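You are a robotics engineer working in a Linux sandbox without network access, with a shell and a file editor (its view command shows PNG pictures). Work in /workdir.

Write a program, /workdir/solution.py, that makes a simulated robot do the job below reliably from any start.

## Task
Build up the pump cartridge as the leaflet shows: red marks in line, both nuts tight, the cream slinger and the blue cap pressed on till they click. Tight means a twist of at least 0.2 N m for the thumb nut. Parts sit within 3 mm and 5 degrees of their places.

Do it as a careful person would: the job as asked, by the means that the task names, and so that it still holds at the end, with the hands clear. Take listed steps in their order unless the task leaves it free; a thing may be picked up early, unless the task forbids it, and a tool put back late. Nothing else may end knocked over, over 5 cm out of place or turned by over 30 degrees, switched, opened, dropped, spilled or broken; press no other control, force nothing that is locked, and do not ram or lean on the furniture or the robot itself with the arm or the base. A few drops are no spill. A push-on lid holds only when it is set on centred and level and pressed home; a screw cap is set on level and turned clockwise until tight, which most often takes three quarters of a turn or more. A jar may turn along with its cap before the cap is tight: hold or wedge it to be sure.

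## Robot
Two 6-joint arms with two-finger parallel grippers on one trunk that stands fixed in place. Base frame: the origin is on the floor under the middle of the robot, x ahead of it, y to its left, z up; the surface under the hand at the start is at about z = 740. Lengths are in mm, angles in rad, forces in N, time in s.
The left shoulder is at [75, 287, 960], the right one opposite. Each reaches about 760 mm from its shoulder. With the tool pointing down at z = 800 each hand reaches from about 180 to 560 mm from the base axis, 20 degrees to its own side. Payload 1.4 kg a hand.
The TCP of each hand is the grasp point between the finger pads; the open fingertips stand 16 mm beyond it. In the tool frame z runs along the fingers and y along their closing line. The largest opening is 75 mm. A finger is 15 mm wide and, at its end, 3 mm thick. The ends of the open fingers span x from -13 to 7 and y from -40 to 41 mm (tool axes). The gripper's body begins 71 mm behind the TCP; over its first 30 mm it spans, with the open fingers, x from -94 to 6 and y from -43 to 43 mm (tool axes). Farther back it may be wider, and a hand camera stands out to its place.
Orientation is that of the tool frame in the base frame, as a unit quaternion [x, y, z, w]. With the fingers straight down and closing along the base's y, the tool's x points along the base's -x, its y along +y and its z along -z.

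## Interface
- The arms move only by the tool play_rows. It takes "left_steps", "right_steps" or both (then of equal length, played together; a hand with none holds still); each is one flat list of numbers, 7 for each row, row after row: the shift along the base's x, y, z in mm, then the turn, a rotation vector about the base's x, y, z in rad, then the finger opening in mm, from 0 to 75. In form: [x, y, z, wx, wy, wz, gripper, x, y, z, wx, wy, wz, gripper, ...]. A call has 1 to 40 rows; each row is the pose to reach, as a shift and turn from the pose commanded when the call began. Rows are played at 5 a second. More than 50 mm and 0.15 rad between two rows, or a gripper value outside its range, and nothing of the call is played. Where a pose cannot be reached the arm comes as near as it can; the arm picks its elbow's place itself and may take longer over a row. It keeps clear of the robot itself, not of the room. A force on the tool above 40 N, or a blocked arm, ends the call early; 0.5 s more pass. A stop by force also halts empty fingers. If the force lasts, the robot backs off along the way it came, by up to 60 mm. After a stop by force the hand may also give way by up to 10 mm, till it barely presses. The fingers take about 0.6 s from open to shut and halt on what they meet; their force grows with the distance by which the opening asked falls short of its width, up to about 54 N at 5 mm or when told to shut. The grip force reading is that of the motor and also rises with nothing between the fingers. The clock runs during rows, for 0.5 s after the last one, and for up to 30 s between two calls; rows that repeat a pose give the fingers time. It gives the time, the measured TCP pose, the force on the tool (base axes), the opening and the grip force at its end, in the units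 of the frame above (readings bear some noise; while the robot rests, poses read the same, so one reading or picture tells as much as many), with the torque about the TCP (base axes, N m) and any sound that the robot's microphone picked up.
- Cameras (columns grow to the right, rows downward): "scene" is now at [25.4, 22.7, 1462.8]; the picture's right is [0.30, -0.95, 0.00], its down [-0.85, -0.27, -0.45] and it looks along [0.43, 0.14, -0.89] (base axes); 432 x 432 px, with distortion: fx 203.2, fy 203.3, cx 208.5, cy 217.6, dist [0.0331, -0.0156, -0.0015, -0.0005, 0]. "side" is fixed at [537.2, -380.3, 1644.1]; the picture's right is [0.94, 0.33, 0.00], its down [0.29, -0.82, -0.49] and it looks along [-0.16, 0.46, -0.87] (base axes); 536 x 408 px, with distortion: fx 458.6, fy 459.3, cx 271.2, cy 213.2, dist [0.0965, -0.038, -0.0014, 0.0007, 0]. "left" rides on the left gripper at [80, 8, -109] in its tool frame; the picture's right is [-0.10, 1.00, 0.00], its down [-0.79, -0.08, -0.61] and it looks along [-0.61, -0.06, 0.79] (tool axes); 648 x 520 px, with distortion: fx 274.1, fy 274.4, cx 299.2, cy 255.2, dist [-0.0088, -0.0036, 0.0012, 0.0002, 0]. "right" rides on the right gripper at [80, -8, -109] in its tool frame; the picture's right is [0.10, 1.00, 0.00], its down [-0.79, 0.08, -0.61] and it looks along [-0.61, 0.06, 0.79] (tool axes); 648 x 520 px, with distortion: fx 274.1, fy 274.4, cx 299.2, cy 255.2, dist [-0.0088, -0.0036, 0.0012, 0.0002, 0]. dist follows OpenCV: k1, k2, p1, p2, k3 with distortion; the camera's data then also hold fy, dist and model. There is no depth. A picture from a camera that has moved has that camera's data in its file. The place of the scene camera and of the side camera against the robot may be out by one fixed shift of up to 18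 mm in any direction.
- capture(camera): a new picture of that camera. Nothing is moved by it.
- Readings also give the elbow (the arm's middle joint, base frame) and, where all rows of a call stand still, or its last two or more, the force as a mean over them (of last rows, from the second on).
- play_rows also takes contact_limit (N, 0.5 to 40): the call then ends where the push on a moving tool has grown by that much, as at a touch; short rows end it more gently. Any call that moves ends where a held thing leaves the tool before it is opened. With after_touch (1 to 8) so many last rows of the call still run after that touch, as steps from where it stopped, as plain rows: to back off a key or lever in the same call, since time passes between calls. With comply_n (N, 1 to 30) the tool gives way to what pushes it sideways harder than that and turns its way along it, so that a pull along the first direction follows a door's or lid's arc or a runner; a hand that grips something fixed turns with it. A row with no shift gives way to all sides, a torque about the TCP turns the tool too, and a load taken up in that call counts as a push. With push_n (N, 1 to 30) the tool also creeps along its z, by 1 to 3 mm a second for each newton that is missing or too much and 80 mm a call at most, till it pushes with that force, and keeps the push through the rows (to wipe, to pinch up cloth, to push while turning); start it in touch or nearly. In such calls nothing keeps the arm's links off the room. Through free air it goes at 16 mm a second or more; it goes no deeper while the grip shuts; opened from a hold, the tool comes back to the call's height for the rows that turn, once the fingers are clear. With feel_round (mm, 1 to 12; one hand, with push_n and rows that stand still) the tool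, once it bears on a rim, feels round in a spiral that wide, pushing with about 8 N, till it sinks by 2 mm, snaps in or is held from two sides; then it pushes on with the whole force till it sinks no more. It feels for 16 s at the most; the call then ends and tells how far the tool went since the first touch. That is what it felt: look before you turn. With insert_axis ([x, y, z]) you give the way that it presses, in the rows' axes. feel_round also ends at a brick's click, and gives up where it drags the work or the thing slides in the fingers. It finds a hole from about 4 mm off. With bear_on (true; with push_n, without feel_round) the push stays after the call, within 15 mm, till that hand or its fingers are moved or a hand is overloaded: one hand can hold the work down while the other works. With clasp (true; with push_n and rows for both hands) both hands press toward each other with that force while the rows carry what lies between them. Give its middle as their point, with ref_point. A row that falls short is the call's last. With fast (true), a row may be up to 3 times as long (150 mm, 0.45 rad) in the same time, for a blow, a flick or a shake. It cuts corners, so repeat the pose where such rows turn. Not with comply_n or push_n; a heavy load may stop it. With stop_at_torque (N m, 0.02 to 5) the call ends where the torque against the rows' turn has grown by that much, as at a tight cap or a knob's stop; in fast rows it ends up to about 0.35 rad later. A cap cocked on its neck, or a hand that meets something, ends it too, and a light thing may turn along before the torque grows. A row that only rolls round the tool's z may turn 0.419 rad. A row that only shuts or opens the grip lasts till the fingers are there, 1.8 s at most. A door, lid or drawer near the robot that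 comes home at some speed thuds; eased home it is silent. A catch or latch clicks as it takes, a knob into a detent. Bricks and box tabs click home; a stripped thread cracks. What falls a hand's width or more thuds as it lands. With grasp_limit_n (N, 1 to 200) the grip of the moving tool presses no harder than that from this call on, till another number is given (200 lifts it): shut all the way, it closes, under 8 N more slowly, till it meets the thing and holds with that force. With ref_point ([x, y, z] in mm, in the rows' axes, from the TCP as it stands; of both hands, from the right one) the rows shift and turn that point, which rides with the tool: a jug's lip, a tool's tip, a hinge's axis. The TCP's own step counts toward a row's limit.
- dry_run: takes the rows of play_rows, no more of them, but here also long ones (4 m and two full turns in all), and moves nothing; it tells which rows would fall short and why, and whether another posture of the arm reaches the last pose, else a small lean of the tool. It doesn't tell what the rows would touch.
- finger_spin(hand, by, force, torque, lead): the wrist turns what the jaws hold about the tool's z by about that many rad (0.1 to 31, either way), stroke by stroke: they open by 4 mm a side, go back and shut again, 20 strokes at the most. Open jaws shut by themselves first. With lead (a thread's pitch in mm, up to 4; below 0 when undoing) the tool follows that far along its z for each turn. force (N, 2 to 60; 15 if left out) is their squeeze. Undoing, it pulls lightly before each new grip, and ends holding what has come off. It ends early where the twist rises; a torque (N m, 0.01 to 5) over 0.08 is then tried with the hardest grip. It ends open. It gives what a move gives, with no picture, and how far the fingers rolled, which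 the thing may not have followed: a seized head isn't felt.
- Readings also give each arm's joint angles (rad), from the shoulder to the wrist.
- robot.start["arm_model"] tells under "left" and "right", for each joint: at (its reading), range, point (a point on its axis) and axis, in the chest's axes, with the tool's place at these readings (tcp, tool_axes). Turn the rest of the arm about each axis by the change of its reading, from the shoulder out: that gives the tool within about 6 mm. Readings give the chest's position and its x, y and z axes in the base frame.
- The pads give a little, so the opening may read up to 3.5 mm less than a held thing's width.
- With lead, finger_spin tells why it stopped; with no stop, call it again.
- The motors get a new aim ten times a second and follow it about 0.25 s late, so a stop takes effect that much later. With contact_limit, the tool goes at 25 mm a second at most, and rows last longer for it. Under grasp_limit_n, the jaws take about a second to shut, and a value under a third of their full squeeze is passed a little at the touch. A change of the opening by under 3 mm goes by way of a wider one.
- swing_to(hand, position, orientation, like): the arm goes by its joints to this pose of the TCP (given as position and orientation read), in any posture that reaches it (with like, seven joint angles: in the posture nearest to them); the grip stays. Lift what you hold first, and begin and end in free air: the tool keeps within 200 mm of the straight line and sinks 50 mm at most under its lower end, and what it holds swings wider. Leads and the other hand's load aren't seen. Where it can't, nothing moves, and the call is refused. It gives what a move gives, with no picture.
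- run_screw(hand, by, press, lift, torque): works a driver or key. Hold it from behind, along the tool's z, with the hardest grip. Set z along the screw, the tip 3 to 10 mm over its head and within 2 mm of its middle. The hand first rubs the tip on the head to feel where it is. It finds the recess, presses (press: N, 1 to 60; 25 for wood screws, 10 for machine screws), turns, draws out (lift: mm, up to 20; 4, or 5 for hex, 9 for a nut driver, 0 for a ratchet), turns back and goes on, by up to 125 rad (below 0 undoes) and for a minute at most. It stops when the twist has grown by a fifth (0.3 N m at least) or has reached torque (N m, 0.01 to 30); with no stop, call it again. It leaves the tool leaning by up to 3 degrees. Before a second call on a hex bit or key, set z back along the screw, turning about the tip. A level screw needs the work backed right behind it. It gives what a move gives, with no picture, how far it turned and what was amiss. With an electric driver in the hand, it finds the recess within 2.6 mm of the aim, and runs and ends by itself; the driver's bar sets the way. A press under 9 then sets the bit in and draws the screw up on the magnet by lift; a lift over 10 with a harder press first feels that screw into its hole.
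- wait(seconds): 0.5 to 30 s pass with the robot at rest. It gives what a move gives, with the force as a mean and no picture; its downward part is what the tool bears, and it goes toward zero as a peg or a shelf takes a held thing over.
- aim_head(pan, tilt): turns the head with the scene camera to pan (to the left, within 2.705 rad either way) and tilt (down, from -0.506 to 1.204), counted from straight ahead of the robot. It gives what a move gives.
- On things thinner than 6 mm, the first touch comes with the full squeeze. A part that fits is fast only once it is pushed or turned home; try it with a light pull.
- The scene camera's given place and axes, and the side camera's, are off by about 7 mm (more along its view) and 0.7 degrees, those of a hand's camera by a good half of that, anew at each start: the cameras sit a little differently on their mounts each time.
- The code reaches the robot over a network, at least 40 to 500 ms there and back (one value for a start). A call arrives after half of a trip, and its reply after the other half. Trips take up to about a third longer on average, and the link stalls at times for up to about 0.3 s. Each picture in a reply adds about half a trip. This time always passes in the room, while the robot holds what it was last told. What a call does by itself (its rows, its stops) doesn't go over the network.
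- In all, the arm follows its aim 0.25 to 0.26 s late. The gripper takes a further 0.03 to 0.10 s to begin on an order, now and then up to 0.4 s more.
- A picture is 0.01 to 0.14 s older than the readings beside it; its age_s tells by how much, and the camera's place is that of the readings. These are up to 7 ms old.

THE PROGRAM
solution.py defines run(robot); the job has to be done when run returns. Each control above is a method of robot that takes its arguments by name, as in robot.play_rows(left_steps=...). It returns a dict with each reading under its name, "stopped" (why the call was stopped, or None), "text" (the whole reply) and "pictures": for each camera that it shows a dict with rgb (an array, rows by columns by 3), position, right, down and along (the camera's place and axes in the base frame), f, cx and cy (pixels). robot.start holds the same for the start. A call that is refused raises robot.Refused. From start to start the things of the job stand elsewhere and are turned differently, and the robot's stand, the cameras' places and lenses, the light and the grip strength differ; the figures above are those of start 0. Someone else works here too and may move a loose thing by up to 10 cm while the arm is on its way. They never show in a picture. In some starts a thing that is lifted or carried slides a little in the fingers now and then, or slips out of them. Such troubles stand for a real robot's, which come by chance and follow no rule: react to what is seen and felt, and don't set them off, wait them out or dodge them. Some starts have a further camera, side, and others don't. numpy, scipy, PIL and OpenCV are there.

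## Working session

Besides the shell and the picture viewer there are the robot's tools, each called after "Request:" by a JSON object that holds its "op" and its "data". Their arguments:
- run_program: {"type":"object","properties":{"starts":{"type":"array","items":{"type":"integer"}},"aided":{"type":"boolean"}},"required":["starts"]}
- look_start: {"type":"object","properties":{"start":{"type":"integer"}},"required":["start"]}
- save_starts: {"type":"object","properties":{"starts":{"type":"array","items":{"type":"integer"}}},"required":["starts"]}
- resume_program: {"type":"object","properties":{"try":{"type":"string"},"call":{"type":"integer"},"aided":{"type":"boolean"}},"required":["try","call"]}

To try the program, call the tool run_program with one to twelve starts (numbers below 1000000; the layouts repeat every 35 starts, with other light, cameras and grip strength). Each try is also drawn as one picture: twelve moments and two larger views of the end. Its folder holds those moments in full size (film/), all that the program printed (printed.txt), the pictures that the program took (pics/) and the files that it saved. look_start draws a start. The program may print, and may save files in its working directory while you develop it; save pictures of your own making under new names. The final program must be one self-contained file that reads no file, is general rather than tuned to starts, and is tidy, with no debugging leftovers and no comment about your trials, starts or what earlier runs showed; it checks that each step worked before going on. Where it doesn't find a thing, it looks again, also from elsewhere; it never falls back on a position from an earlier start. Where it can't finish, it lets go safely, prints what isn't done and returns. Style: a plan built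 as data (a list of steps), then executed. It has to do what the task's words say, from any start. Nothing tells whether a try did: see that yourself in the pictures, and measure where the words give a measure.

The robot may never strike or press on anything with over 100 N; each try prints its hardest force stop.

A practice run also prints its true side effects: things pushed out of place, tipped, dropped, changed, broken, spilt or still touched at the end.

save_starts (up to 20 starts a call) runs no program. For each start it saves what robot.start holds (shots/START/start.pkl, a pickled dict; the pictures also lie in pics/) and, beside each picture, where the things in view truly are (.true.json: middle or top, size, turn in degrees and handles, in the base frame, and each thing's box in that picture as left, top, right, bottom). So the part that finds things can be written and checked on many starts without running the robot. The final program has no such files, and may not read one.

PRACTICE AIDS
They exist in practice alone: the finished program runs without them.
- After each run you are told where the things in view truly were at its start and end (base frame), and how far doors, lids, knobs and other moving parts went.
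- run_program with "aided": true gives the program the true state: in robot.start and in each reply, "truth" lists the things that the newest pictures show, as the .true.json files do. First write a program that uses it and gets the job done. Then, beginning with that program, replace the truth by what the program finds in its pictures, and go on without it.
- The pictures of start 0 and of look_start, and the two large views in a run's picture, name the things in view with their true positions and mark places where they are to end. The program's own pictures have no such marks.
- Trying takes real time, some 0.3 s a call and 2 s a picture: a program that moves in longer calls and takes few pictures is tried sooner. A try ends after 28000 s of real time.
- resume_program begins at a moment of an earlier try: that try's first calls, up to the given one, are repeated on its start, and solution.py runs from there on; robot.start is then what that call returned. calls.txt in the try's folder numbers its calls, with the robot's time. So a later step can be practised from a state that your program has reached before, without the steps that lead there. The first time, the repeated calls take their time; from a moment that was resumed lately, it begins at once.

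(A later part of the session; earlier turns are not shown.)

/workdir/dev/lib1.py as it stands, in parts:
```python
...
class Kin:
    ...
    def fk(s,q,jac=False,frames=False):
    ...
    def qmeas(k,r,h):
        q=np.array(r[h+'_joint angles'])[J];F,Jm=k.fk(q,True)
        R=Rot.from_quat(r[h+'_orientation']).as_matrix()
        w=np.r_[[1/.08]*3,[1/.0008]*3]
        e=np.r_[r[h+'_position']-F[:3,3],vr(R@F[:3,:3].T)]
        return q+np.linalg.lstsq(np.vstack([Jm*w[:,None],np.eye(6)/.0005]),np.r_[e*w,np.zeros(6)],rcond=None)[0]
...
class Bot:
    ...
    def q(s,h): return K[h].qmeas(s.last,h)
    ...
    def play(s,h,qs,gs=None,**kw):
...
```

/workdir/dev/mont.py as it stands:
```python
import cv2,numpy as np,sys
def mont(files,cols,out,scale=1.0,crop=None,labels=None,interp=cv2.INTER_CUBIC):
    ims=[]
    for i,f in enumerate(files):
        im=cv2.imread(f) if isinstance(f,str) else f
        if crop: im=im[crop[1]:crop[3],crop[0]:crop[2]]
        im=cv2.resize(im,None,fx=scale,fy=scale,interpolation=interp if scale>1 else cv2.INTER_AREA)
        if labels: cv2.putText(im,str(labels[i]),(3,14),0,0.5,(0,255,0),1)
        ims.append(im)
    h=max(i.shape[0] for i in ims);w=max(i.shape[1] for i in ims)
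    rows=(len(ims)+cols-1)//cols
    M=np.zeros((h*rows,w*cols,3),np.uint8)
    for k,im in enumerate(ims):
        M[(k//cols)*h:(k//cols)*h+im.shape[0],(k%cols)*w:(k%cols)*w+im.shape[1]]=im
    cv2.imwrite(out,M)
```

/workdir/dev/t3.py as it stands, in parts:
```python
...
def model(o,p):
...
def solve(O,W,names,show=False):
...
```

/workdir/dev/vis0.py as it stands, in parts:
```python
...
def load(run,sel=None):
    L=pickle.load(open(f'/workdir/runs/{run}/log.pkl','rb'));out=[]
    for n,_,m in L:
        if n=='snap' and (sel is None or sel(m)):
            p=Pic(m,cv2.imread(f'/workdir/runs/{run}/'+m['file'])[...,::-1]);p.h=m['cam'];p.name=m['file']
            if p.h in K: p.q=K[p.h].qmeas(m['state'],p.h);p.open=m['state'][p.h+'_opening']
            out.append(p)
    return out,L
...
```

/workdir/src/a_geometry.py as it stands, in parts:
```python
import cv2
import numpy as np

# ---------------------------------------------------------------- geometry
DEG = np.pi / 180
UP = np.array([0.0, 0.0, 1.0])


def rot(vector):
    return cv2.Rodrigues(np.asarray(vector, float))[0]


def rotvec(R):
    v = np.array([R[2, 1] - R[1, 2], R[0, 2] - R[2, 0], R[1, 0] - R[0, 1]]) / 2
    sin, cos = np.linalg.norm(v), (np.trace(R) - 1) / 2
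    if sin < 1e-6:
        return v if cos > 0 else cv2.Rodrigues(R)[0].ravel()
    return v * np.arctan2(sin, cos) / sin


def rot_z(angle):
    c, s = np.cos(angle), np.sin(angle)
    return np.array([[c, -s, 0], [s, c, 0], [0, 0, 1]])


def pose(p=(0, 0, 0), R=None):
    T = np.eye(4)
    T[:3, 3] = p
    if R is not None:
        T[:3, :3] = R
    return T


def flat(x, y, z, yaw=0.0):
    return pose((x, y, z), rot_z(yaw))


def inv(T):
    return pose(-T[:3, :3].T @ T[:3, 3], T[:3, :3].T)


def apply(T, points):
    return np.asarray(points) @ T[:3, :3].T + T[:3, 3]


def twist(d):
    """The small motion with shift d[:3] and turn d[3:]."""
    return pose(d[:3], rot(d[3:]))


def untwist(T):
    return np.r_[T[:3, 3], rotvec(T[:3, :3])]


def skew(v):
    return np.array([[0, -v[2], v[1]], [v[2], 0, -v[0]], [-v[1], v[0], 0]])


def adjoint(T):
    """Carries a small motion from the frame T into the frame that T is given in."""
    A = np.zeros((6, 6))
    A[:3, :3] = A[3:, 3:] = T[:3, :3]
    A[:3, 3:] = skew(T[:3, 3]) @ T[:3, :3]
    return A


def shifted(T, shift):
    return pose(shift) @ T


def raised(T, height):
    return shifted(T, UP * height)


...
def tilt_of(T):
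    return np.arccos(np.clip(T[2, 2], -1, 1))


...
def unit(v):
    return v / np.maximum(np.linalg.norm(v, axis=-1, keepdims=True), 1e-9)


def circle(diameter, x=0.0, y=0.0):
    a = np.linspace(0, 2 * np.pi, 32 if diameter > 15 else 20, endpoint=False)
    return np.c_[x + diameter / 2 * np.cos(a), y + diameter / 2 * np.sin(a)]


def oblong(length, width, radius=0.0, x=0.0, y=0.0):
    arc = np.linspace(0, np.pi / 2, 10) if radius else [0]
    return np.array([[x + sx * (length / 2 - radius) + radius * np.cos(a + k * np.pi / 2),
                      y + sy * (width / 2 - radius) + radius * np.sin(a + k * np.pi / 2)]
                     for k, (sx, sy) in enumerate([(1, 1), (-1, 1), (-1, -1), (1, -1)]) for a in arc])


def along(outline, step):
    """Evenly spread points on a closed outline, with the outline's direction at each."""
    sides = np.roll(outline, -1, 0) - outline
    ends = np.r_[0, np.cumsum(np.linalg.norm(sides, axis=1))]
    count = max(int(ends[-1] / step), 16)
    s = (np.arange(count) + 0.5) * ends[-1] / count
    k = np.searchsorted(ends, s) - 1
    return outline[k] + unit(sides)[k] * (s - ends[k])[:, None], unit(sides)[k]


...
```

View /workdir/v/a.png

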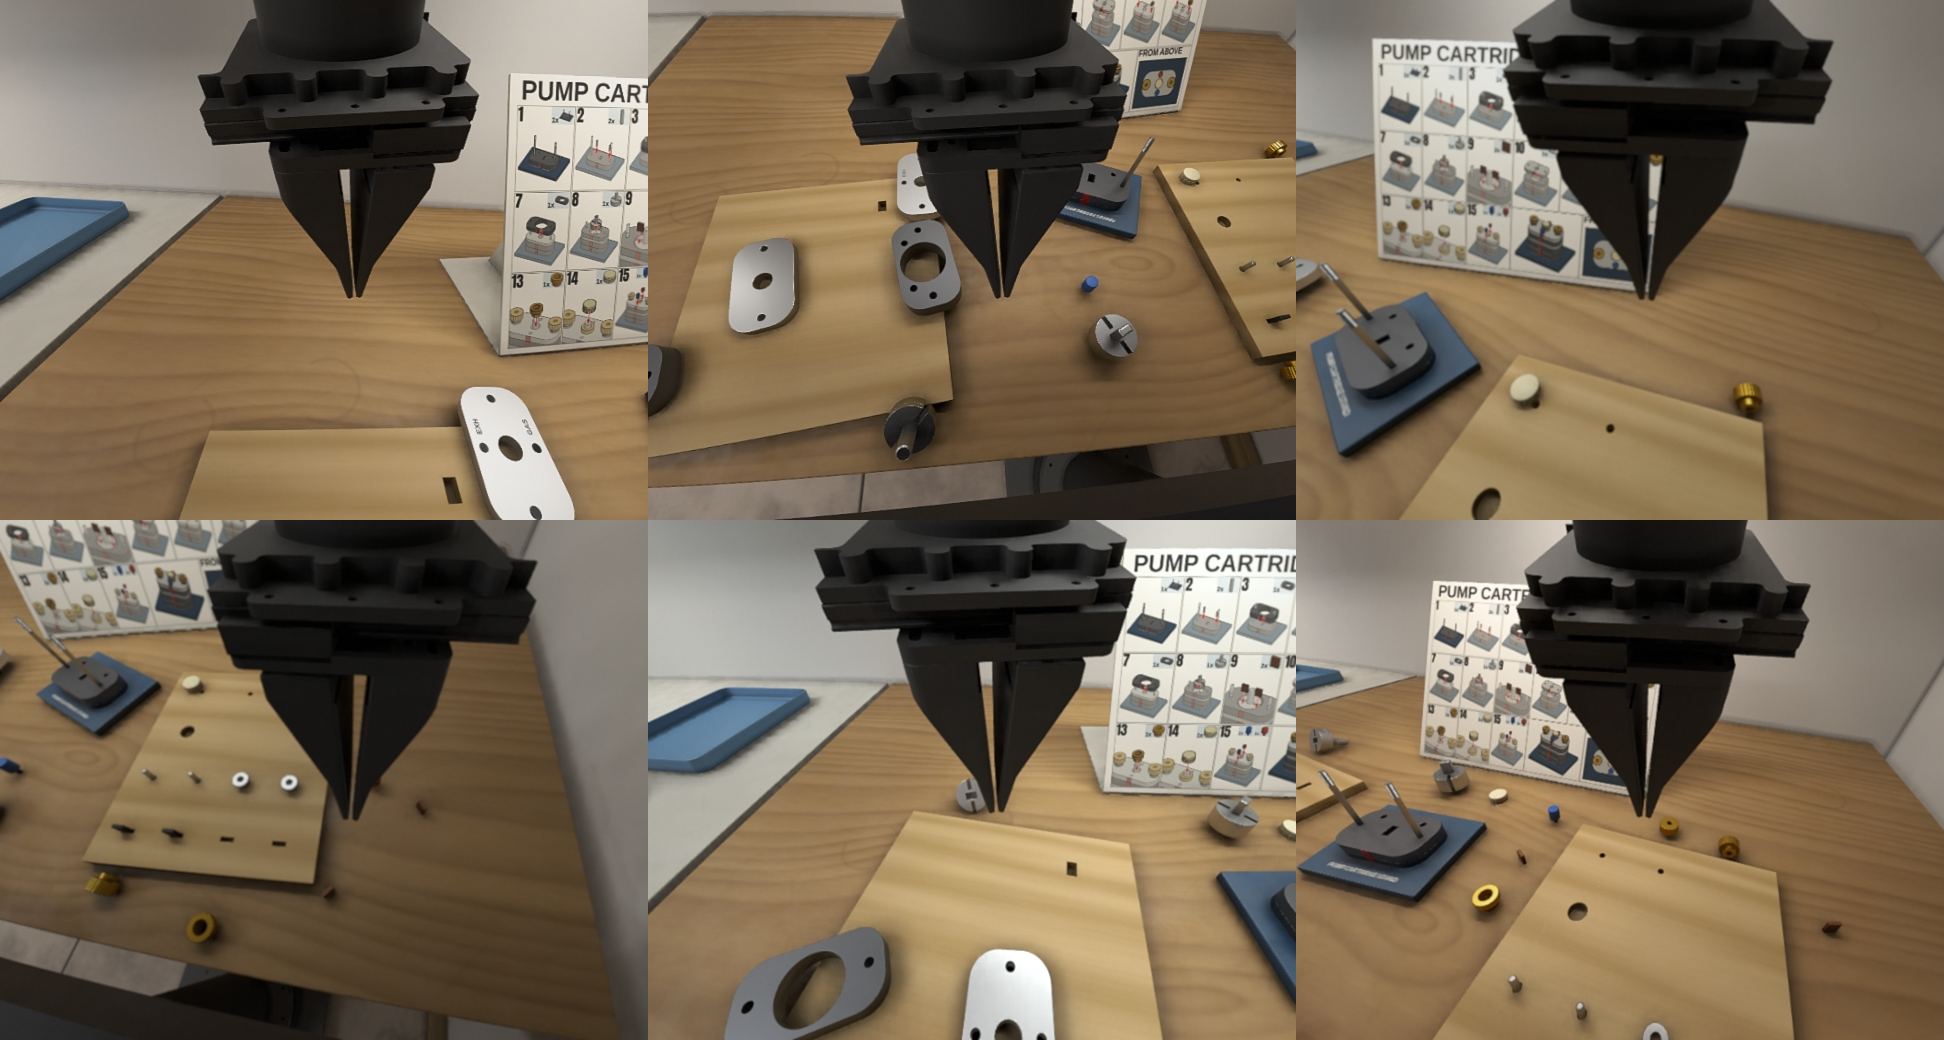

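```bash
cd /workdir; df -h . | tail -1; python - <<'E'
s=open('src/a_geometry.py').read()
s=s[:s.index('def along(')]
s=s.replace('''import cv2
import numpy as np
''','''from dataclasses import dataclass, field
from functools import cached_property, lru_cache
from itertools import product

import cv2
import numpy as np
from scipy.spatial.distance import cdist
from scipy.spatial.transform import Rotation
''')
a=s.index('def rot(vector)');b=s.index('def twist(d)')
s=s[:a]+'''def rot(vector):
    return Rotation.from_rotvec(vector).as_matrix()


def rotvec(R):
    return Rotation.from_matrix(R).as_rotvec()


def pose(p=(0, 0, 0), R=np.eye(3)):
    """A 4 x 4 pose, or a stack of them."""
    T = np.zeros(np.broadcast_shapes(np.shape(p)[:-1], np.shape(R)[:-2]) + (4, 4))
    T[..., :3, :3], T[..., :3, 3], T[..., 3, 3] = R, p, 1
    return T


def turn(axis, angle):
    """The turn by an angle (or by each of many) about a unit axis."""
    K, angle = skew(axis), np.asarray(angle)[..., None, None]
    return pose(R=np.eye(3) + np.sin(angle) * K + (1 - np.cos(angle)) * (K @ K))


def flat(x, y, z, yaw=0.0):
    return pose((x, y, z)) @ turn(Z, yaw)


def inv(T):
    R = np.swapaxes(T[..., :3, :3], -1, -2)
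    return pose(-(R @ T[..., :3, 3:])[..., 0], R)


def apply(T, points):
    shift = T[:3, 3] if T.ndim == 2 else T[..., None, :3, 3]
    return np.asarray(points) @ np.swapaxes(T[..., :3, :3], -1, -2) + shift


'''+s[b:]
s=s.replace("UP = np.array([0.0, 0.0, 1.0])","X, Y, Z = np.eye(3)\nnorm = np.linalg.norm").replace('UP * height','Z * height').replace('np.linalg.norm(v','norm(v')
s=s.replace("T[2, 2], -1","T[..., 2, 2], -1")
s+='''def angles(count):
    return np.arange(count) * 2 * np.pi / count


def scatter(shift, angle):
    """The covariance of a pose that is off by about so many mm and degrees (one number, or one an axis)."""
    return np.diag(np.r_[np.ones(3) * shift, np.ones(3) * angle * DEG] ** 2)


def rim(outline, z, step):
    """Points along a closed outline, each with the piece of the outline it stands for and the side it is on."""
    sides = np.roll(outline, -1, 0) - outline
    ends = np.r_[0, np.cumsum(norm(sides, axis=1))]
    count = max(int(ends[-1] / step), 16)
    s = (np.arange(count) + 0.5) * ends[-1] / count
    side = np.searchsorted(ends, s) - 1
    way = unit(sides)[side]
    xy = outline[side] + way * (s - ends[side])[:, None]
    return np.c_[xy, np.full(count, z), way * ends[-1] / count, np.zeros(count)], side


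FOOT, TOP, SIDE, HOLE = range(4)


class Solid:
    """A convex outline drawn up from z0 to z1, where it may have become another one (top).

    Bores (diameter, x, y) go right through; pits and sockets are outlines sunk into its top and its foot.
    Its edges may appear up to about `soft` mm from where they are drawn.
    """

    def __init__(self, outline, z0, z1, top=None, bores=(), pits=(), sockets=(), soft=0.15):
        top = outline if top is None else top
        self.z0, self.z1, self.bores, self.soft = z0, z1, bores, soft
        self.low, self.high = (np.c_[xy, np.full(len(xy), z)] for xy, z in ((outline, z0), (top, z1)))
        self.corners = np.r_[self.low, self.high]
        self.centre = (self.corners.min(0) + self.corners.max(0)) / 2
        self.radius = norm(self.corners - self.centre, axis=1).max()
        self.step = 0.7 + self.radius / 30
        normals = unit(np.cross(np.roll(self.low, -1, 0) - self.low, self.high - self.low))
        self.planes = np.r_[normals, [-Z, Z]]
        self.limits = np.r_[(normals * self.low).sum(1), -z0, z1]
        self._list_edges((outline, top), (sockets, pits))

    def _list_edges(self, outlines, hollows):
        """Each edge point goes with the two faces that meet there."""
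        n, edges, faces = len(self.low), [], []

        def add(points, kind, one, other):
            edges.append(np.c_[points, np.full(len(points), kind)])
            faces.append(np.c_[np.broadcast_to(one, len(points)), np.broadcast_to(other, len(points))])

        for kind, z in ((FOOT, self.z0), (TOP, self.z1)):
            way = np.repeat([1, 1 if kind == TOP else -1], 3)
            points, side = rim(outlines[kind], z, self.step)
            add(points * way, kind, n + kind, side)
            for hole in [circle(*bore) for bore in self.bores] + list(hollows[kind]):
                add(rim(hole, z, self.step)[0] * way, HOLE, n + kind, n + kind)
        count = int(np.ceil((self.z1 - self.z0) / self.step))
        for k, (low, high) in enumerate(zip(self.low, self.high)):
            piece = (high - low) / count
            add(np.c_[low + np.outer(np.arange(count) + 0.5, piece), np.tile(piece, (count, 1))], SIDE, k, (k - 1) % n)
        self.all_edges, self.faces = np.vstack(edges), np.vstack(faces).T
        bend = (self.planes[self.faces[0]] * self.planes[self.faces[1]]).sum(1)
        self.sharp = (bend < 0.8) | (self.all_edges[:, 6] == HOLE)

    def edges(self, eye):
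        """The edges that face the eye, as rows of point, piece and kind."""
        one, other = (self.planes @ eye > self.limits)[self.faces]
        keep = (one != other) | (one & self.sharp)
        edges = self.all_edges[keep]
        edges[(edges[:, 6] == SIDE) & ~one[keep], 3:6] *= -1
        return edges

    def hides(self, points, eye, grow):
        """Which of the points have this solid, grown by so much, between them and the eye."""
        rays = points - eye
        rate = rays @ self.planes.T
        t = (self.limits + grow - self.planes @ eye) / np.where(rate == 0, 1e-9, rate)
        enter = np.where(rate < 0, t, 0).max(1)
        leave = np.where(rate >= 0, t, 1).min(1, initial=1)
        hidden = enter < leave
        for diameter, x, y in self.bores:
            ends = eye[:2] - (x, y) + np.stack([enter, leave])[..., None] * rays[:, :2]
            hidden &= norm(ends, axis=2).max(0) > diameter / 2 - grow
        return hidden

    def distance(self, points):
        """How far points lie outside the solid (below zero: inside)."""
        out = points @ self.planes.T - self.limits
        side, end = out[:, :-2].max(1), out[:, -2:].max(1)
        for diameter, x, y in self.bores:
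            side = np.maximum(side, diameter / 2 - np.hypot(points[:, 0] - x, points[:, 1] - y))
        return np.where((side > 0) & (end > 0), np.hypot(side, end), np.maximum(side, end))


class Shape:
    """Several solids in one frame."""

    def __init__(self, *solids):
        self.solids = solids
        self.corners = np.vstack([solid.corners for solid in solids])
        self.centre = (self.corners.min(0) + self.corners.max(0)) / 2
        self.radius = norm(self.corners - self.centre, axis=1).max()
        self.soft = np.outer([solid.soft for solid in solids], [3, 1, 1, 1]).ravel()

    def edges(self, eye):
        """The edges seen from the eye, as rows of point, piece and group (four kinds a solid)."""
        edges = np.vstack([solid.edges(eye) + np.r_[np.zeros(6), 4 * k] for k, solid in enumerate(self.solids)])
        if len(self.solids) > 1:
            edges = edges[~self.hides(edges[:, :3], eye, -0.05)]
        return edges

    def hides(self, points, eye, grow):
        return np.any([solid.hides(points, eye, grow) for solid in self.solids], axis=0)

    def distance(self, points, most):
        """How far each point is from the shape, counted up to `most`."""
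        found = np.full(points.shape[:-1], float(most))
        for solid in self.solids:
            near = np.all(np.abs(points - solid.centre) < np.ptp(solid.corners, axis=0) / 2 + most, axis=-1)
            if near.any():
                found[near] = np.minimum(found[near], solid.distance(points[near]))
        return found
'''
open('src/a_geometry.py','w').write(s)
E
cat > src/b_robot.py <<'E'


# ---------------------------------------------------------------- the robot's build

TABLE = 740.0
TIP = 16.0
WIDEST = 75.0
CAMERA = np.array([80.0, 7.8, -109.0])
MID_POSTURE = np.array([0.4, 0.5, 1.5, 0.9, 1.57, 0.0])

# Cuts through a finger: z, its back and front along x, its inside and outside along y from the half opening.
FINGER = [(TIP, -6.0, 6.0, 0.0, 2.5), (-12, -27.0, 7.5, 1.5, 6.0), (-35, -50, 9, 3, 15), (-54, -90, 10, 4, 23),
          (-66, -94, 10, 4, 23)]
GRIPPER_BODY = [Solid(oblong(104, 86, x=-42), -101, -64), Solid(circle(62, x=-44), -190, -101)]
BASE_PLATE = Shape(Solid(oblong(330, 880), 790, 858))


def finger(side, opening):
    """The solids of one finger, from its tip up."""
    cuts = [(z, oblong(front - back, outside - inside, 0, (front + back) / 2, side * (opening + inside + outside) / 2))
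            for z, back, front, inside, outside in FINGER]
    return [Solid(low, z0, z1, top=high, soft=0.05) for (z1, high), (z0, low) in zip(cuts, cuts[1:])]


@lru_cache(64)
def gripper(opening):
    return Shape(*finger(1, opening), *finger(-1, opening), *GRIPPER_BODY)


class Chain:
    """The joints of one arm as it is built. Every method takes one posture or pose, or a stack of them."""

    RANGE = np.array([[-2.583, 3.019], [-1.536, 2.059], [0.035, 3.054], [-1.536, 1.536], [0.035, 3.107],
                      [-2.059, 2.059]])

    def __init__(self, side):
        self.side = side
        self.points = np.array([[x, side * 300, z] for x, z in
                                ((60, 919), (80, 960), (80, 1224), (20, 1469), (20, 1543), (20, 1543))], float)
        self.axes = np.array([-side * Z, Y, Y, Y, -side * X, Y])
        self.tool = pose((64, side * 133.7, 1543)) @ turn(X, side * np.pi / 2)
        along = unit(np.array([-0.6094, -side * 0.0597, 0.7906]))
        right = unit(np.cross(along, Z))
        self.mount = pose(CAMERA * (1, side, 1), np.c_[right, np.cross(along, right), along])

    def frames(self, q):
        """The tool's pose, and a point on each joint's axis with that axis."""
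        T, points, axes = pose(np.zeros(np.shape(q)[:-1] + (3,))), [], []
        for k, (point, axis) in enumerate(zip(self.points, self.axes)):
            points.append(T[..., :3, :3] @ point + T[..., :3, 3])
            axes.append(T[..., :3, :3] @ axis)
            joint = turn(axis, q[..., k])
            joint[..., :3, 3] = point - joint[..., :3, :3] @ point
            T = T @ joint
        return T @ self.tool, np.stack(points, -2), np.stack(axes, -2)

    def forward(self, q):
        return self.frames(q)[0]

    def inverse(self, T):
        """The posture for a pose of the tool; not a number where the arm is too short."""
        s, x, z = self.side, T[..., :3, 0], T[..., :3, 2]
        wrist = T[..., :3, 3] - 166.3 * z - 44 * x - (60, s * 300, 960)
        out = unit(wrist * (1, 1, 0))
        across = np.cross(Z, out)
        pitch = np.arctan2((z * out).sum(-1), z[..., 2]) % (2 * np.pi)
        u, v = (wrist * out).sum(-1) - 20 - 74 * np.sin(pitch), wrist[..., 2] - 74 * np.cos(pitch)
        upper, fore = 264, np.hypot(60, 245)
        cos = (u * u + v * v - upper ** 2 - fore ** 2) / (2 * upper * fore)
        bend = np.arccos(np.where(np.abs(cos) < 0.99, cos, np.nan))
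        shoulder = np.arctan2(u, v) - np.arctan2(fore * np.sin(bend), upper + fore * cos)
        elbow = bend + np.arctan2(60, 245)
        level = out * np.cos(pitch)[..., None] - Z * np.sin(pitch)[..., None]
        return np.stack([-s * np.arctan2(out[..., 1], out[..., 0]), shoulder, elbow, pitch - shoulder - elbow,
                         np.arccos(np.clip(-s * (z * across).sum(-1), -1, 1)),
                         np.arctan2(-s * (np.cross(level, x) * z).sum(-1), (level * x).sum(-1))], -1)

    def room(self, q):
        """How far a posture is from the nearest end of a joint's travel, or from a straight elbow or wrist."""
        ends = np.minimum(q - self.RANGE[:, 0], self.RANGE[:, 1] - q).min(-1)
        return np.nan_to_num(np.minimum.reduce([ends, q[..., 2] - 0.38, 1.35 - np.abs(q[..., 4] - np.pi / 2)]), nan=-1)

    def jacobian(self, q):
        """How the tool shifts and turns, in the base's axes, with each joint."""
        T, points, axes = self.frames(q)
        return np.swapaxes(np.concatenate([np.cross(axes, T[..., None, :3, 3] - points), axes], -1), -1, -2)

    def weight(self, q, load):
        """The torque (N m) that the arm's own weight and a load (kg) put on each joint."""
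        T, points, axes = self.frames(q)
        p = np.moveaxis(points, -2, 0)
        masses = [(1, 1.47, (p[1] + p[2]) / 2), (2, 0.98, (p[2] + p[3]) / 2), (3, 0.47, 0.2 * p[3] + 0.8 * p[4]),
                  (5, 1.1, p[4] + T[..., :3, :3] @ (6, 0, 67)), (5, load, T[..., :3, :] @ (0, 0, TIP, 1))]
        lever = sum(mass * (centre[..., None, :] - points) * (np.arange(6) <= joint)[:, None]
                    for joint, mass, centre in masses)
        return (lever[..., 0] * axes[..., 1] - lever[..., 1] * axes[..., 0]) * 9.81e-3
E
python - <<'E'
import sys;sys.path.insert(0,'/workdir/dev')
from lib1 import *
# joint stiffness from force readings
for run in ('009_start0','010_start26','005_start1'):
    A=[];B=[]
    for n,kw,r in pickle.load(open(f'/workdir/runs/{run}/log.pkl','rb')):
        if 'qc' in r and not r['stopped'] and 'reach' not in r['text']:
            h=r['hand'];q=K[h].qmeas(r,h);T,Jm=K[h].fk(q,True)
            A.append(r['qc']-q);B.append(Jm.T@np.r_[np.array(r[h+'_force'])/1000,r[h+'_wrist_torque']])
    if not A: continue
    A=np.array(A);B=np.array(B);k=(A*B).sum(0)/(A*A).sum(0);print(run,k,(B-A*k).std(0),B.std(0))
E
```

```text
/dev/vda        252G  2.1G   80G   3% /
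009_start0 [-37.6794 -29.477   14.4694 -22.9444  -8.5743  -5.2013] [0.2058 0.235  0.4384 0.2749 0.1056 0.0317] [0.2213 0.2463 0.438  0.2934 0.1068 0.0367]
010_start26 [-16.9053  -6.0601  -1.6618  -8.2239  -4.699    0.8138] [0.2101 0.2121 0.3984 0.2789 0.0947 0.0403] [0.213  0.2125 0.398  0.2838 0.0953 0.0403]
005_start1 [-18.5582  22.9332 -60.2372  11.9335   6.0727  -5.6682] [0.1876 0.2529 0.553  0.4468 0.092  0.0424] [0.197  0.291  0.6502 0.4525 0.0955 0.0483]
```

```bash
cd /workdir; cat > src/d_vision.py <<'E'


# ---------------------------------------------------------------- fitting shapes to pictures

LINEAR_LIGHT = ((np.arange(256) / 128) ** 2.2).astype(np.float32)


def sample(image, pixels, interpolation=cv2.INTER_LINEAR):
    return cv2.remap(image, pixels.astype(np.float32), None, interpolation, borderMode=cv2.BORDER_REPLICATE)


class Picture:
    """A picture of a hand's camera. Its pose T and the grippers in it are filled in by the world model."""

    def __init__(self, data):
        self.rgb = np.ascontiguousarray(data["rgb"], np.uint8)
        self.size = np.array(self.rgb.shape[1::-1])
        self.focal = np.array([data["f"], data.get("fy", data["f"])])
        self.middle = np.array([data["cx"], data["cy"]])
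        self.distortion = data.get("dist", np.zeros(5))
        self.T, self.grippers = pose(), []

    def project(self, points):
        """The pixels of points given in the camera's frame."""
        k1, k2, p1, p2, _ = self.distortion
        x, y = np.moveaxis(np.clip(points[..., :2] / np.maximum(points[..., 2:], 1), -2, 2), -1, 0)
        r2 = x * x + y * y
        scale = 1 + k1 * r2 + k2 * r2 * r2 + 2 * p1 * y + 2 * p2 * x
        return np.stack([x * scale + p2 * r2, y * scale + p1 * r2], -1) * self.focal + self.middle

    def pixels(self, points):
        return self.project(apply(inv(self.T), points))

    def shows(self, pixels, border=3):
        return np.all((pixels > border) & (pixels < self.size - 1 - border), axis=-1)

    def distance(self, point):
        return norm(self.T[:3, 3] - point)

    def cover(self, bodies, corner=(0, 0), size=None):
        """A mask of the pixels that the bodies (pairs of shape and pose) take up."""
        mask = np.zeros((self.size if size is None else size)[::-1], np.uint8)
        for shape, T in bodies:
            for solid in shape.solids:
                outline = np.round((self.pixels(apply(T, solid.corners)) - corner) * 8).astype(np.int32)
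                cv2.fillConvexPoly(mask, cv2.convexHull(outline), 1, shift=3)
        return mask


class View:
    """The piece of a picture round one place, with the bodies that may stand in the way of it."""

    def __init__(self, picture, centre, radius, bodies=()):
        self.picture, self.camera, self.eye = picture, inv(picture.T), picture.T[:3, 3]
        ball = picture.pixels(centre + 1.1 * radius * unit(np.array(list(product((-1, 0, 1), repeat=3)))))
        self.corner = np.clip(ball.min(0) - 6, 0, picture.size - 12).astype(int)
        self.size = np.clip(ball.max(0) + 6, self.corner + 12, picture.size).astype(int) - self.corner
        self.window = np.s_[self.corner[1]:self.corner[1] + self.size[1], self.corner[0]:self.corner[0] + self.size[0]]
        self.light = cv2.GaussianBlur(LINEAR_LIGHT[picture.rgb[self.window]], (0, 0), 0.6)
        self.grain = {}
        self.screens = []
        way, depth = unit(centre - self.eye), picture.distance(centre)
        for shape, T, grow in [(*body, 1.0) for body in picture.grippers] + [(*body, -0.2) for body in bodies]:
            for solid in shape.solids:
                offset = apply(T, solid.centre) - self.eye
                if norm(np.cross(offset, way)) < solid.radius + radius and offset @ way < depth + solid.radius + radius:
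                    self.screens.append((solid, inv(T), grow))

    def direction(self, blur):
        """For each pixel, how clearly an edge runs through it and which way (as a doubled angle)."""
        if blur not in self.grain:
            image = cv2.GaussianBlur(self.picture.rgb[self.window].astype(np.float32), (0, 0), blur)
            gradient = (cv2.Sobel(image, -1, 1, 0) + 1j * cv2.Sobel(image, -1, 0, 1)) / 8
            self.grain[blur] = (gradient ** 2).sum(2) / ((np.abs(gradient) ** 2).sum(2) + 16 / blur)
        return self.grain[blur]

    def outline(self, shape, T):
        """The shape's visible edge points: pixel, normal, length in pixels, group, and motion with the pose."""
        C = self.camera @ T
        edges = shape.edges(inv(C)[:3, 3])
        edges = edges[self.picture.shows(self.picture.project(apply(C, edges[:, :3])))]
        for solid, frame, grow in self.screens:
            edges = edges[~solid.hides(apply(frame @ T, edges[:, :3]), apply(frame, self.eye), grow)]
        points = apply(C, edges[:, :3])
        pixels = self.picture.project(points)
        piece = self.picture.project(points + edges[:, 3:6] @ C[:3, :3].T) - pixels
        normal = unit(np.c_[-piece[:, 1], piece[:, 0]])
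        slope = np.c_[normal * self.picture.focal, -(normal * (pixels - self.picture.middle)).sum(1)]
        slope = slope / np.maximum(points[:, 2:], 1) @ C[:3, :3]
        return (pixels - self.corner, normal, norm(piece, axis=1), edges[:, 6].astype(int),
                np.c_[slope, np.cross(edges[:, :3], slope)])

    def slide(self, shape, T, reach):
        """The shift in pixels (up to reach) at which the outline lies best on edges, and the length that does."""
        pixels, normal, length, _, _ = self.outline(shape, T)
        if len(pixels) == 0:
            return np.zeros(2), 0.0, 0.0
        stride, skip = 1 + int(reach / 12), 1 + len(pixels) // 150
        steps = np.arange(-int(reach / stride), int(reach / stride) + 1) * stride
        shifts = np.array([shift for shift in product(steps, steps) if np.hypot(*shift) <= reach + 0.5])
        at = np.clip(np.round(pixels[::skip]).astype(int) + shifts[:, None], 0, self.size - 1)
        wanted = (length * (normal @ (1, -1j)) ** 2)[::skip] * skip
        agreed = (self.direction(0.6 + 0.5 * stride)[at[..., 1], at[..., 0]] * wanted).real.sum(1)
        return shifts[agreed.argmax()], agreed.max(), length.sum()

    def steps(self, pixels, normal, reach):
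        """Where the picture changes most steeply along each normal, and how clearly that is an edge (0 to 1)."""
        s = np.arange(-reach - 1, reach + 1.01, 0.5)
        line = pixels[:, None] + normal[:, None] * s[:, None]
        aside = 0.6 * np.c_[normal[:, 1], -normal[:, 0]][:, None]
        one, other = (sample(self.light, line + sign * aside, cv2.INTER_CUBIC) for sign in (1, -1))
        profile = (one + other) / 2
        slope = norm(profile[:, 2:] - profile[:, :-2], axis=2)
        before, here, after = slope[:, :-2], slope[:, 1:-1], slope[:, 2:]
        peak = (here >= before) & (here > after)
        place = s[2:-2] + 0.25 * peak * (before - after) / np.minimum(before - 2 * here + after, -1e-9)
        across = np.maximum(here ** 2 - ((one - other)[:, 2:-2] ** 2).sum(2), 0)
        across *= peak * 58 ** 2 / np.maximum(profile[:, 2:-2].mean(2), 0.01) ** 1.1
        return place, across / (across + 50) * (across > 5)


@dataclass
class Fit:
    T: np.ndarray
    information: np.ndarray
    matched: float
    seen: float

    @property
    def quality(self):
        return self.matched / max(self.seen, 1)


def align(shape, start, prior, views, reach, play=0.1, T=None):
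    """Fit a shape's edges to the views, from about `reach` pixels off. Each view may be out by `play` pixels."""
    T = start if T is None else T
    first = 6 + 2 * len(views)
    stiffness = np.diag(np.r_[np.zeros(6), np.full(2 * len(views), play ** -2), shape.soft ** -2])
    stiffness[:6, :6] = np.linalg.inv(prior)
    d = np.zeros(len(stiffness))
    for reach in [r for r in (12, 8, 5, 3) if r < 1.5 * reach] + [2, 2]:
        rows = []
        for k, view in enumerate(views):
            pixels, normal, length, group, motion = view.outline(shape, T)
            if len(pixels):
                J = np.zeros((len(pixels), len(d)))
                J[:, :6], J[:, 6 + 2 * k:8 + 2 * k] = motion, normal
                J[np.arange(len(J)), first + group] = norm(motion[:, :3], axis=1)
                rows.append((J, length, *view.steps(pixels, normal, reach)))
        if not rows:
            return Fit(start, np.zeros((6, 6)), 0, 0)
        J, length, place, strength = map(np.concatenate, zip(*rows))
        d[:6] = 0
        pull = stiffness[:, :6] @ untwist(inv(start) @ T)
        for width in reach * np.array([0.6, 0.4, 0.3]):
            trust = strength / (1 + ((place - (J @ d)[:, None]) / width) ** 2) ** 2
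            best = np.arange(len(J)), trust.argmax(1)
            weight = trust[best] * np.minimum(length / 3, 1) / (0.7 * width) ** 2
            H = J.T @ (J * weight[:, None])
            d = np.linalg.solve(H + stiffness, J.T @ (weight * place[best]) - pull)
        T = T @ twist(d[:6])
    information = H[:6, :6] - H[:6, 6:] @ np.linalg.solve((H + stiffness)[6:, 6:], H[6:, :6])
    return Fit(T, information, trust[best] @ length, length.sum())


def nudged(shape, T, views, shifts):
    """The pose moved so that the shape's middle shifts by about so many pixels in each view."""
    points = apply(T, shape.centre) + np.r_[np.zeros((1, 3)), np.eye(3)]
    J = np.vstack([(pixels[1:] - pixels[0]).T for pixels in (view.picture.pixels(points) for view in views)])
    return shifted(T, np.linalg.solve(J.T @ J + np.diag([0.005, 0.005, 0.05]), J.T @ np.concatenate(shifts)))
E
cat > src/e_world.py <<'E'


# ---------------------------------------------------------------- what is known of the arms and the things

class Frame:
    """Something with a pose in a parent's frame, whose six unknowns the world model keeps track of."""

    def __init__(self, world, T, covariance, parent=None):
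        self.world, self.local, self.parent = world, T, parent
        self.columns = world.enrol(self, covariance)

    @property
    def T(self):
        return self.local if self.parent is None else self.parent.T @ self.local

    def motion(self):
        """How the pose moves, in its own axes, with each unknown of the world model."""
        if self.parent is None:
            J = np.zeros((6, len(self.world.P)))
        else:
            J = adjoint(inv(self.local)) @ self.parent.motion()
        J[:, self.columns] += np.eye(6)
        return J

    def correct(self, d):
        self.local = self.local @ twist(d)

    def loosen(self, covariance):
        self.world.P[self.columns, self.columns] += covariance

    def reset(self, local, covariance, parent=None):
        self.local, self.parent = local, parent
        self.world.P[self.columns] = self.world.P[:, self.columns] = 0
        self.loosen(covariance)

    def attach(self, parent):
        """From now on ride with another parent (None: the room)."""
        local, J, P = self.T, self.motion(), self.world.P
        if parent is not None:
            local = inv(parent.T) @ local
            J = J - adjoint(inv(local)) @ parent.motion()
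        P[self.columns] = J @ P
        P[:, self.columns] = P @ J.T
        self.local, self.parent = local, parent


class Thing(Frame):
    def __init__(self, world, kind, T, covariance):
        super().__init__(world, T, covariance)
        self.kind, self.shape = kind, kind.shape

    @property
    def centre(self):
        return apply(self.T, self.shape.centre)

    @property
    def body(self):
        return self.shape, self.T


class Arm:
    """Where an arm's tool truly is, from its readings and the errors of its joints as far as they are learnt."""

    BASE, OFFSET, GAIN, FLEX, SLACK = (slice(k, k + 6) for k in range(0, 30, 6))
    PLAY = np.array([0.12, 0.12, 0.12, 0.2, 0.2, 0.3]) * DEG

    def __init__(self, world, name):
        self.world, self.name = world, name
        self.chain = Chain(1 if name == "left" else -1)
        self.errors = np.zeros(30)
        self.errors[self.FLEX] = 0.006
        doubt = np.r_[np.repeat([4, 0.01], 3), np.repeat([0.04, 0.012, 0.005], 6), self.PLAY]
        self.columns = world.enrol(self, np.diag(doubt ** 2))
        self.camera = Frame(world, self.chain.mount, scatter(3, 0.5), self)
        self.q, self.opening, self.held = MID_POSTURE, WIDEST, None

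    @property
    def base(self):
        return pose(self.chain.points[0]) @ twist(self.errors[self.BASE]) @ pose(-self.chain.points[0])

    @property
    def T(self):
        return self.forward(self.q)

    @property
    def body(self):
        return gripper(round(self.opening, 1)), self.T

    def weight(self, q):
        return self.chain.weight(q, self.held.kind.mass if self.held else 0)

    def error(self, q):
        e = self.errors
        return e[self.OFFSET] + e[self.GAIN] * (q - MID_POSTURE) + e[self.FLEX] * self.weight(q) + e[self.SLACK]

    def forward(self, q):
        return self.base @ self.chain.forward(q + self.error(q))

    def inverse(self, T):
        q = true = self.chain.inverse(inv(self.base) @ T)
        for _ in range(3):
            q = true - self.error(q)
        return q

    def motion(self):
        T, base = self.T, self.base
        joints = np.kron(np.eye(2), T[:3, :3].T @ base[:3, :3]) @ self.chain.jacobian(self.q + self.error(self.q))
        J = np.zeros((6, len(self.world.P)))
        J[:, self.columns] = np.hstack([adjoint(inv(T) @ base @ pose(self.chain.points[0])), joints,
                                        joints * (self.q - MID_POSTURE), joints * self.weight(self.q), joints])
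        return J

    def correct(self, d):
        self.errors += d

    def slacken(self, keep):
        """Forget all but a share of what is known of the joints' play."""
        P, slack = self.world.P, np.r_[self.columns][self.SLACK]
        self.errors[self.SLACK] *= keep
        P[slack] *= keep
        P[:, slack] *= keep
        P[slack, slack] += (1 - keep ** 2) * self.PLAY ** 2

    def moved(self, q, opening):
        if norm(q - self.q) > 0.0015:
            self.slacken(0.9 * np.exp(-norm(q - self.q) / 0.5))
        self.q, self.opening = q, opening


class World:
    """A Kalman filter over the errors of both arms and the poses of all things found."""

    def __init__(self):
        self.P, self.owners, self.things = np.zeros((0, 0)), [], []
        self.arms = self.left, self.right = Arm(self, "left"), Arm(self, "right")
        self.first_doubt = self.P.copy()

    def enrol(self, owner, covariance):
        columns = slice(len(self.P), len(self.P) + len(covariance))
        self.P = np.pad(self.P, (0, len(covariance)))
        self.P[columns, columns] = covariance
        self.owners.append(owner)
        return columns

    def add(self, kind, T, covariance):
        self.things.append(Thing(self, kind, T, covariance))
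        return self.things[-1]

    def all(self, kind):
        return [thing for thing in self.things if thing.kind is kind]

    def other(self, arm):
        return self.right if arm is self.left else self.left

    def bodies(self, *without):
        return [thing.body for thing in self.things if thing not in without]

    def learn(self, J, pull, gain):
        spread = self.P @ J.T
        self.P -= spread @ gain @ spread.T
        self.P = (self.P + self.P.T) / 2
        for owner in self.owners:
            owner.correct(spread[owner.columns] @ pull)

    def measure(self, J, surprise, noise):
        """Take in that the quantities which move as J says are larger than thought by `surprise`."""
        gain = np.linalg.inv(J @ self.P @ J.T + np.diag(np.square(noise)))
        self.learn(J, gain @ surprise, gain)

    def rest(self, thing, height):
        """Take in that a thing stands level with its foot at this height."""
        T = thing.T
        J = np.kron(np.eye(2), T[:3, :3]) @ thing.motion()
        lean = np.cross(T[:3, 2] * np.sign(T[2, 2]), Z)
        self.measure(J[2:5], np.r_[height - T[2, 3], lean[:2]], (0.15, 0.001, 0.001))

    def place(self, picture, arm):
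        picture.T, picture.grippers = arm.camera.T, [arm.body, self.other(arm).body]

    def sight(self, picture, arm, frame, shape, least=0.3):
        """Find a shape where the picture should show it and, if it is there, learn from that."""
        self.place(picture, arm)
        T = frame.T
        J = frame.motion() - adjoint(inv(T) @ picture.T) @ arm.camera.motion()
        prior = J @ self.P @ J.T + scatter(0.08, 0.08)
        doubt = np.sqrt(np.trace(prior[:3, :3]) + shape.radius ** 2 * np.trace(prior[3:, 3:]))
        view = View(picture, apply(T, shape.centre), shape.radius + 2 * doubt, self.bodies(frame))
        if frame is arm:
            view.screens = [screen for screen in view.screens if screen[2] < 0]
        motion = view.outline(shape, T)[4]
        if len(motion) < 8:
            return Fit(T, np.zeros((6, 6)), 0, 0)
        reach = 2.5 * np.sqrt(np.percentile(((motion @ prior) * motion).sum(1), 80))
        guess = nudged(shape, T, [view], [view.slide(shape, T, min(reach, 45))[0]]) if reach > 3 else T
        fit = align(shape, T, prior, [view], min(reach, 3 + reach / 5), T=guess)
        d = untwist(inv(T) @ fit.T)
        pull = np.linalg.solve(prior, d)
        if d @ pull > 40:
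            fit.matched = 0
        if fit.quality >= least:
            self.learn(J, pull, np.linalg.solve(np.eye(6) + fit.information @ prior, fit.information))
            self.place(picture, arm)
        return fit
E
cat > dev/core.py <<'E'
"""dev: loads the src modules into one namespace"""
import os;os.environ['OPENBLAS_NUM_THREADS']='1'
import glob,pickle,sys,time
for _f in sorted(glob.glob('/workdir/src/[a-y]_*.py')): exec(compile(open(_f).read(),_f,'exec'))
np.set_printoptions(suppress=True,linewidth=200,precision=2)
from mont import mont
def load(run,sel=None):
    import lib1
    L=pickle.load(open(f'/workdir/runs/{run}/log.pkl','rb'));out=[]
    for n,_,m in L:
        if n=='snap' and m['cam'] in lib1.K and (sel is None or sel(m)):
            p=Picture(dict(m,rgb=cv2.imread(f'/workdir/runs/{run}/'+m['file'])[...,::-1]));p.h=m['cam'];p.name=m['file'];p.truth=m['truth']
            p.state={h:(lib1.K[h].qmeas(m['state'],h),m['state'][h+'_opening']) for h in lib1.K};out.append(p)
    np.set_printoptions(suppress=True,linewidth=200,precision=2)
    return out
def goto(w,p):
    for a in w.arms: a.moved(*p.state[a.name])
    a=getattr(w,p.h);w.place(p,a);return a
def draw(p,bodies,scale=2,centre=None,box=None,flip=True,gamma=.8,dots=True):
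    c0=np.zeros(2,int);sz=p.size
    if centre is not None:
        sz=np.array([box,box]);c0=np.clip(p.pixels(np.array(centre,float))-box/2,0,p.size-box).astype(int)
    im=(255*(p.rgb[c0[1]:c0[1]+sz[1],c0[0]:c0[0]+sz[0],::-1]/255)**gamma).astype('uint8')
    im=cv2.resize(im,None,fx=scale,fy=scale,interpolation=cv2.INTER_CUBIC)
    for k,(s,T) in enumerate(bodies):
        v=View(p,apply(T,s.centre),s.radius,[b for j,b in enumerate(bodies) if j!=k]);o=v.outline(s,T)
        for u in (o[0]+v.corner-c0+.5)*scale-.5: cv2.circle(im,tuple(int(a) for a in np.round(u)),0 if scale<5 else 1,[(0,255,0),(255,255,0),(255,0,255)][k%3],-1)
    return im[::-1,::-1].copy() if flip else im
def ortho(P,z,xr,yr,s=1.,best=False):
    G=np.stack(np.meshgrid(np.arange(xr[1],xr[0],-s),np.arange(yr[1],yr[0],-s),[z],indexing='ij'),-1)[:,:,0];S=0;W=1e-20
    for p in P:
        u=p.pixels(G);m=cv2.dilate(p.cover(p.grippers),np.ones((15,15)))
        w=p.shows(u)*(sample(m,u)==0)*(300/norm(G-p.T[:3,3],axis=-1))**(6 if not best else 30);S=S+sample(p.rgb,u,cv2.INTER_CUBIC)*w[...,None];W=W+w
    return (S/W[...,None]).astype('uint8')[...,::-1].copy()
E
cat > dev/t8.py <<'E'
from core import *
class Kd:
    def __init__(s,shape): s.shape=shape
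ST=Kd(Shape(Solid(oblong(149.4,109.4),0,12,soft=.5),Solid(oblong(104,60,21),12,32,pits=[circle(7.1,27.5,17),circle(7.1,-27.5,17),oblong(9.35,15.4)]),*[Solid(circle(5.8,x),32,107,soft=.3) for x in(40.5,-40.5)]))
def calib(run,v=False):
    P=load(run);w=World();t=[t for p in P for t in p.truth if 'stand' in t['name']][0]
    s=w.add(ST,flat(*t['centre'][:2],740,t['yaw']*DEG),scatter([.4,.4,.1],[.02,.02,.3]));P0=w.P.copy()
    for it in range(2):
        w.P=P0.copy();o=[]
        for p in sorted(P,key=lambda p:(goto(w,p),p.distance(s.centre))[1]):
            a=goto(w,p);f=w.sight(p,a,s,s.shape);o.append(f'{p.h[0]}{f.quality:.2f}/{f.seen:.0f}')
        if v: print(*o)
    return w,P
if __name__=='__main__':
    out=[]
    for r in (107,110,115):
        t=time.time();w,P=calib(f'011_start{r}',1);print(time.time()-t)
        out.append(ortho(P,755,(150,850),(-420,780),1.2))
    mont(out[:2],2,'/workdir/v/a.png')
E
cd dev; python t8.py
```

```text
l0.19/973 l0.17/1391 l0.08/830 l0.69/1820 l0.73/1680 l0.65/785 r0.38/891 r0.22/1125 r0.34/481 l0.00/0 r0.40/18 l0.67/521 r0.00/0 r0.00/981 r0.25/923 r0.00/0
l0.78/641 l0.75/539 l0.70/1811 l0.69/1092 r0.48/859 l0.73/1680 r0.34/1313 r0.58/456 l0.73/659 l0.00/0 r0.00/0 l0.70/519 r0.00/0 r0.57/981 r0.60/864 r0.00/0
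1.4689037799835205
l0.12/1775 l0.19/1768 l0.25/1178 l0.10/1024 l0.07/1315 r0.22/1369 l0.00/0 l0.67/1134 r0.26/1125 l0.61/1087 r0.00/0 r0.00/0 r0.00/0 r0.66/660 r0.63/708 r0.00/0
l0.59/1515 l0.69/1597 l0.56/1030 l0.70/983 l0.69/866 r0.72/1178 l0.26/28 l0.68/1131 r0.72/1067 l0.60/1116 r0.78/176 r0.00/0 r0.00/0 r0.71/658 r0.63/706 r0.00/0
1.454169750213623
l0.30/1787 l0.22/1977 l0.18/1997 l0.71/1513 l0.31/393 l0.69/1337 l0.82/86 r0.16/1522 r0.56/291 r0.68/148 l0.66/1052 r0.75/81 r0.00/0 r0.73/976 r0.67/701 r0.00/0
l0.69/1661 l0.60/1864 l0.67/1831 l0.71/1512 l0.74/454 l0.69/1338 l0.84/106 r0.72/1383 r0.72/407 r0.74/166 l0.67/1053 r0.74/74 r0.00/0 r0.73/978 r0.66/704 r0.00/0
1.4869139194488525
```

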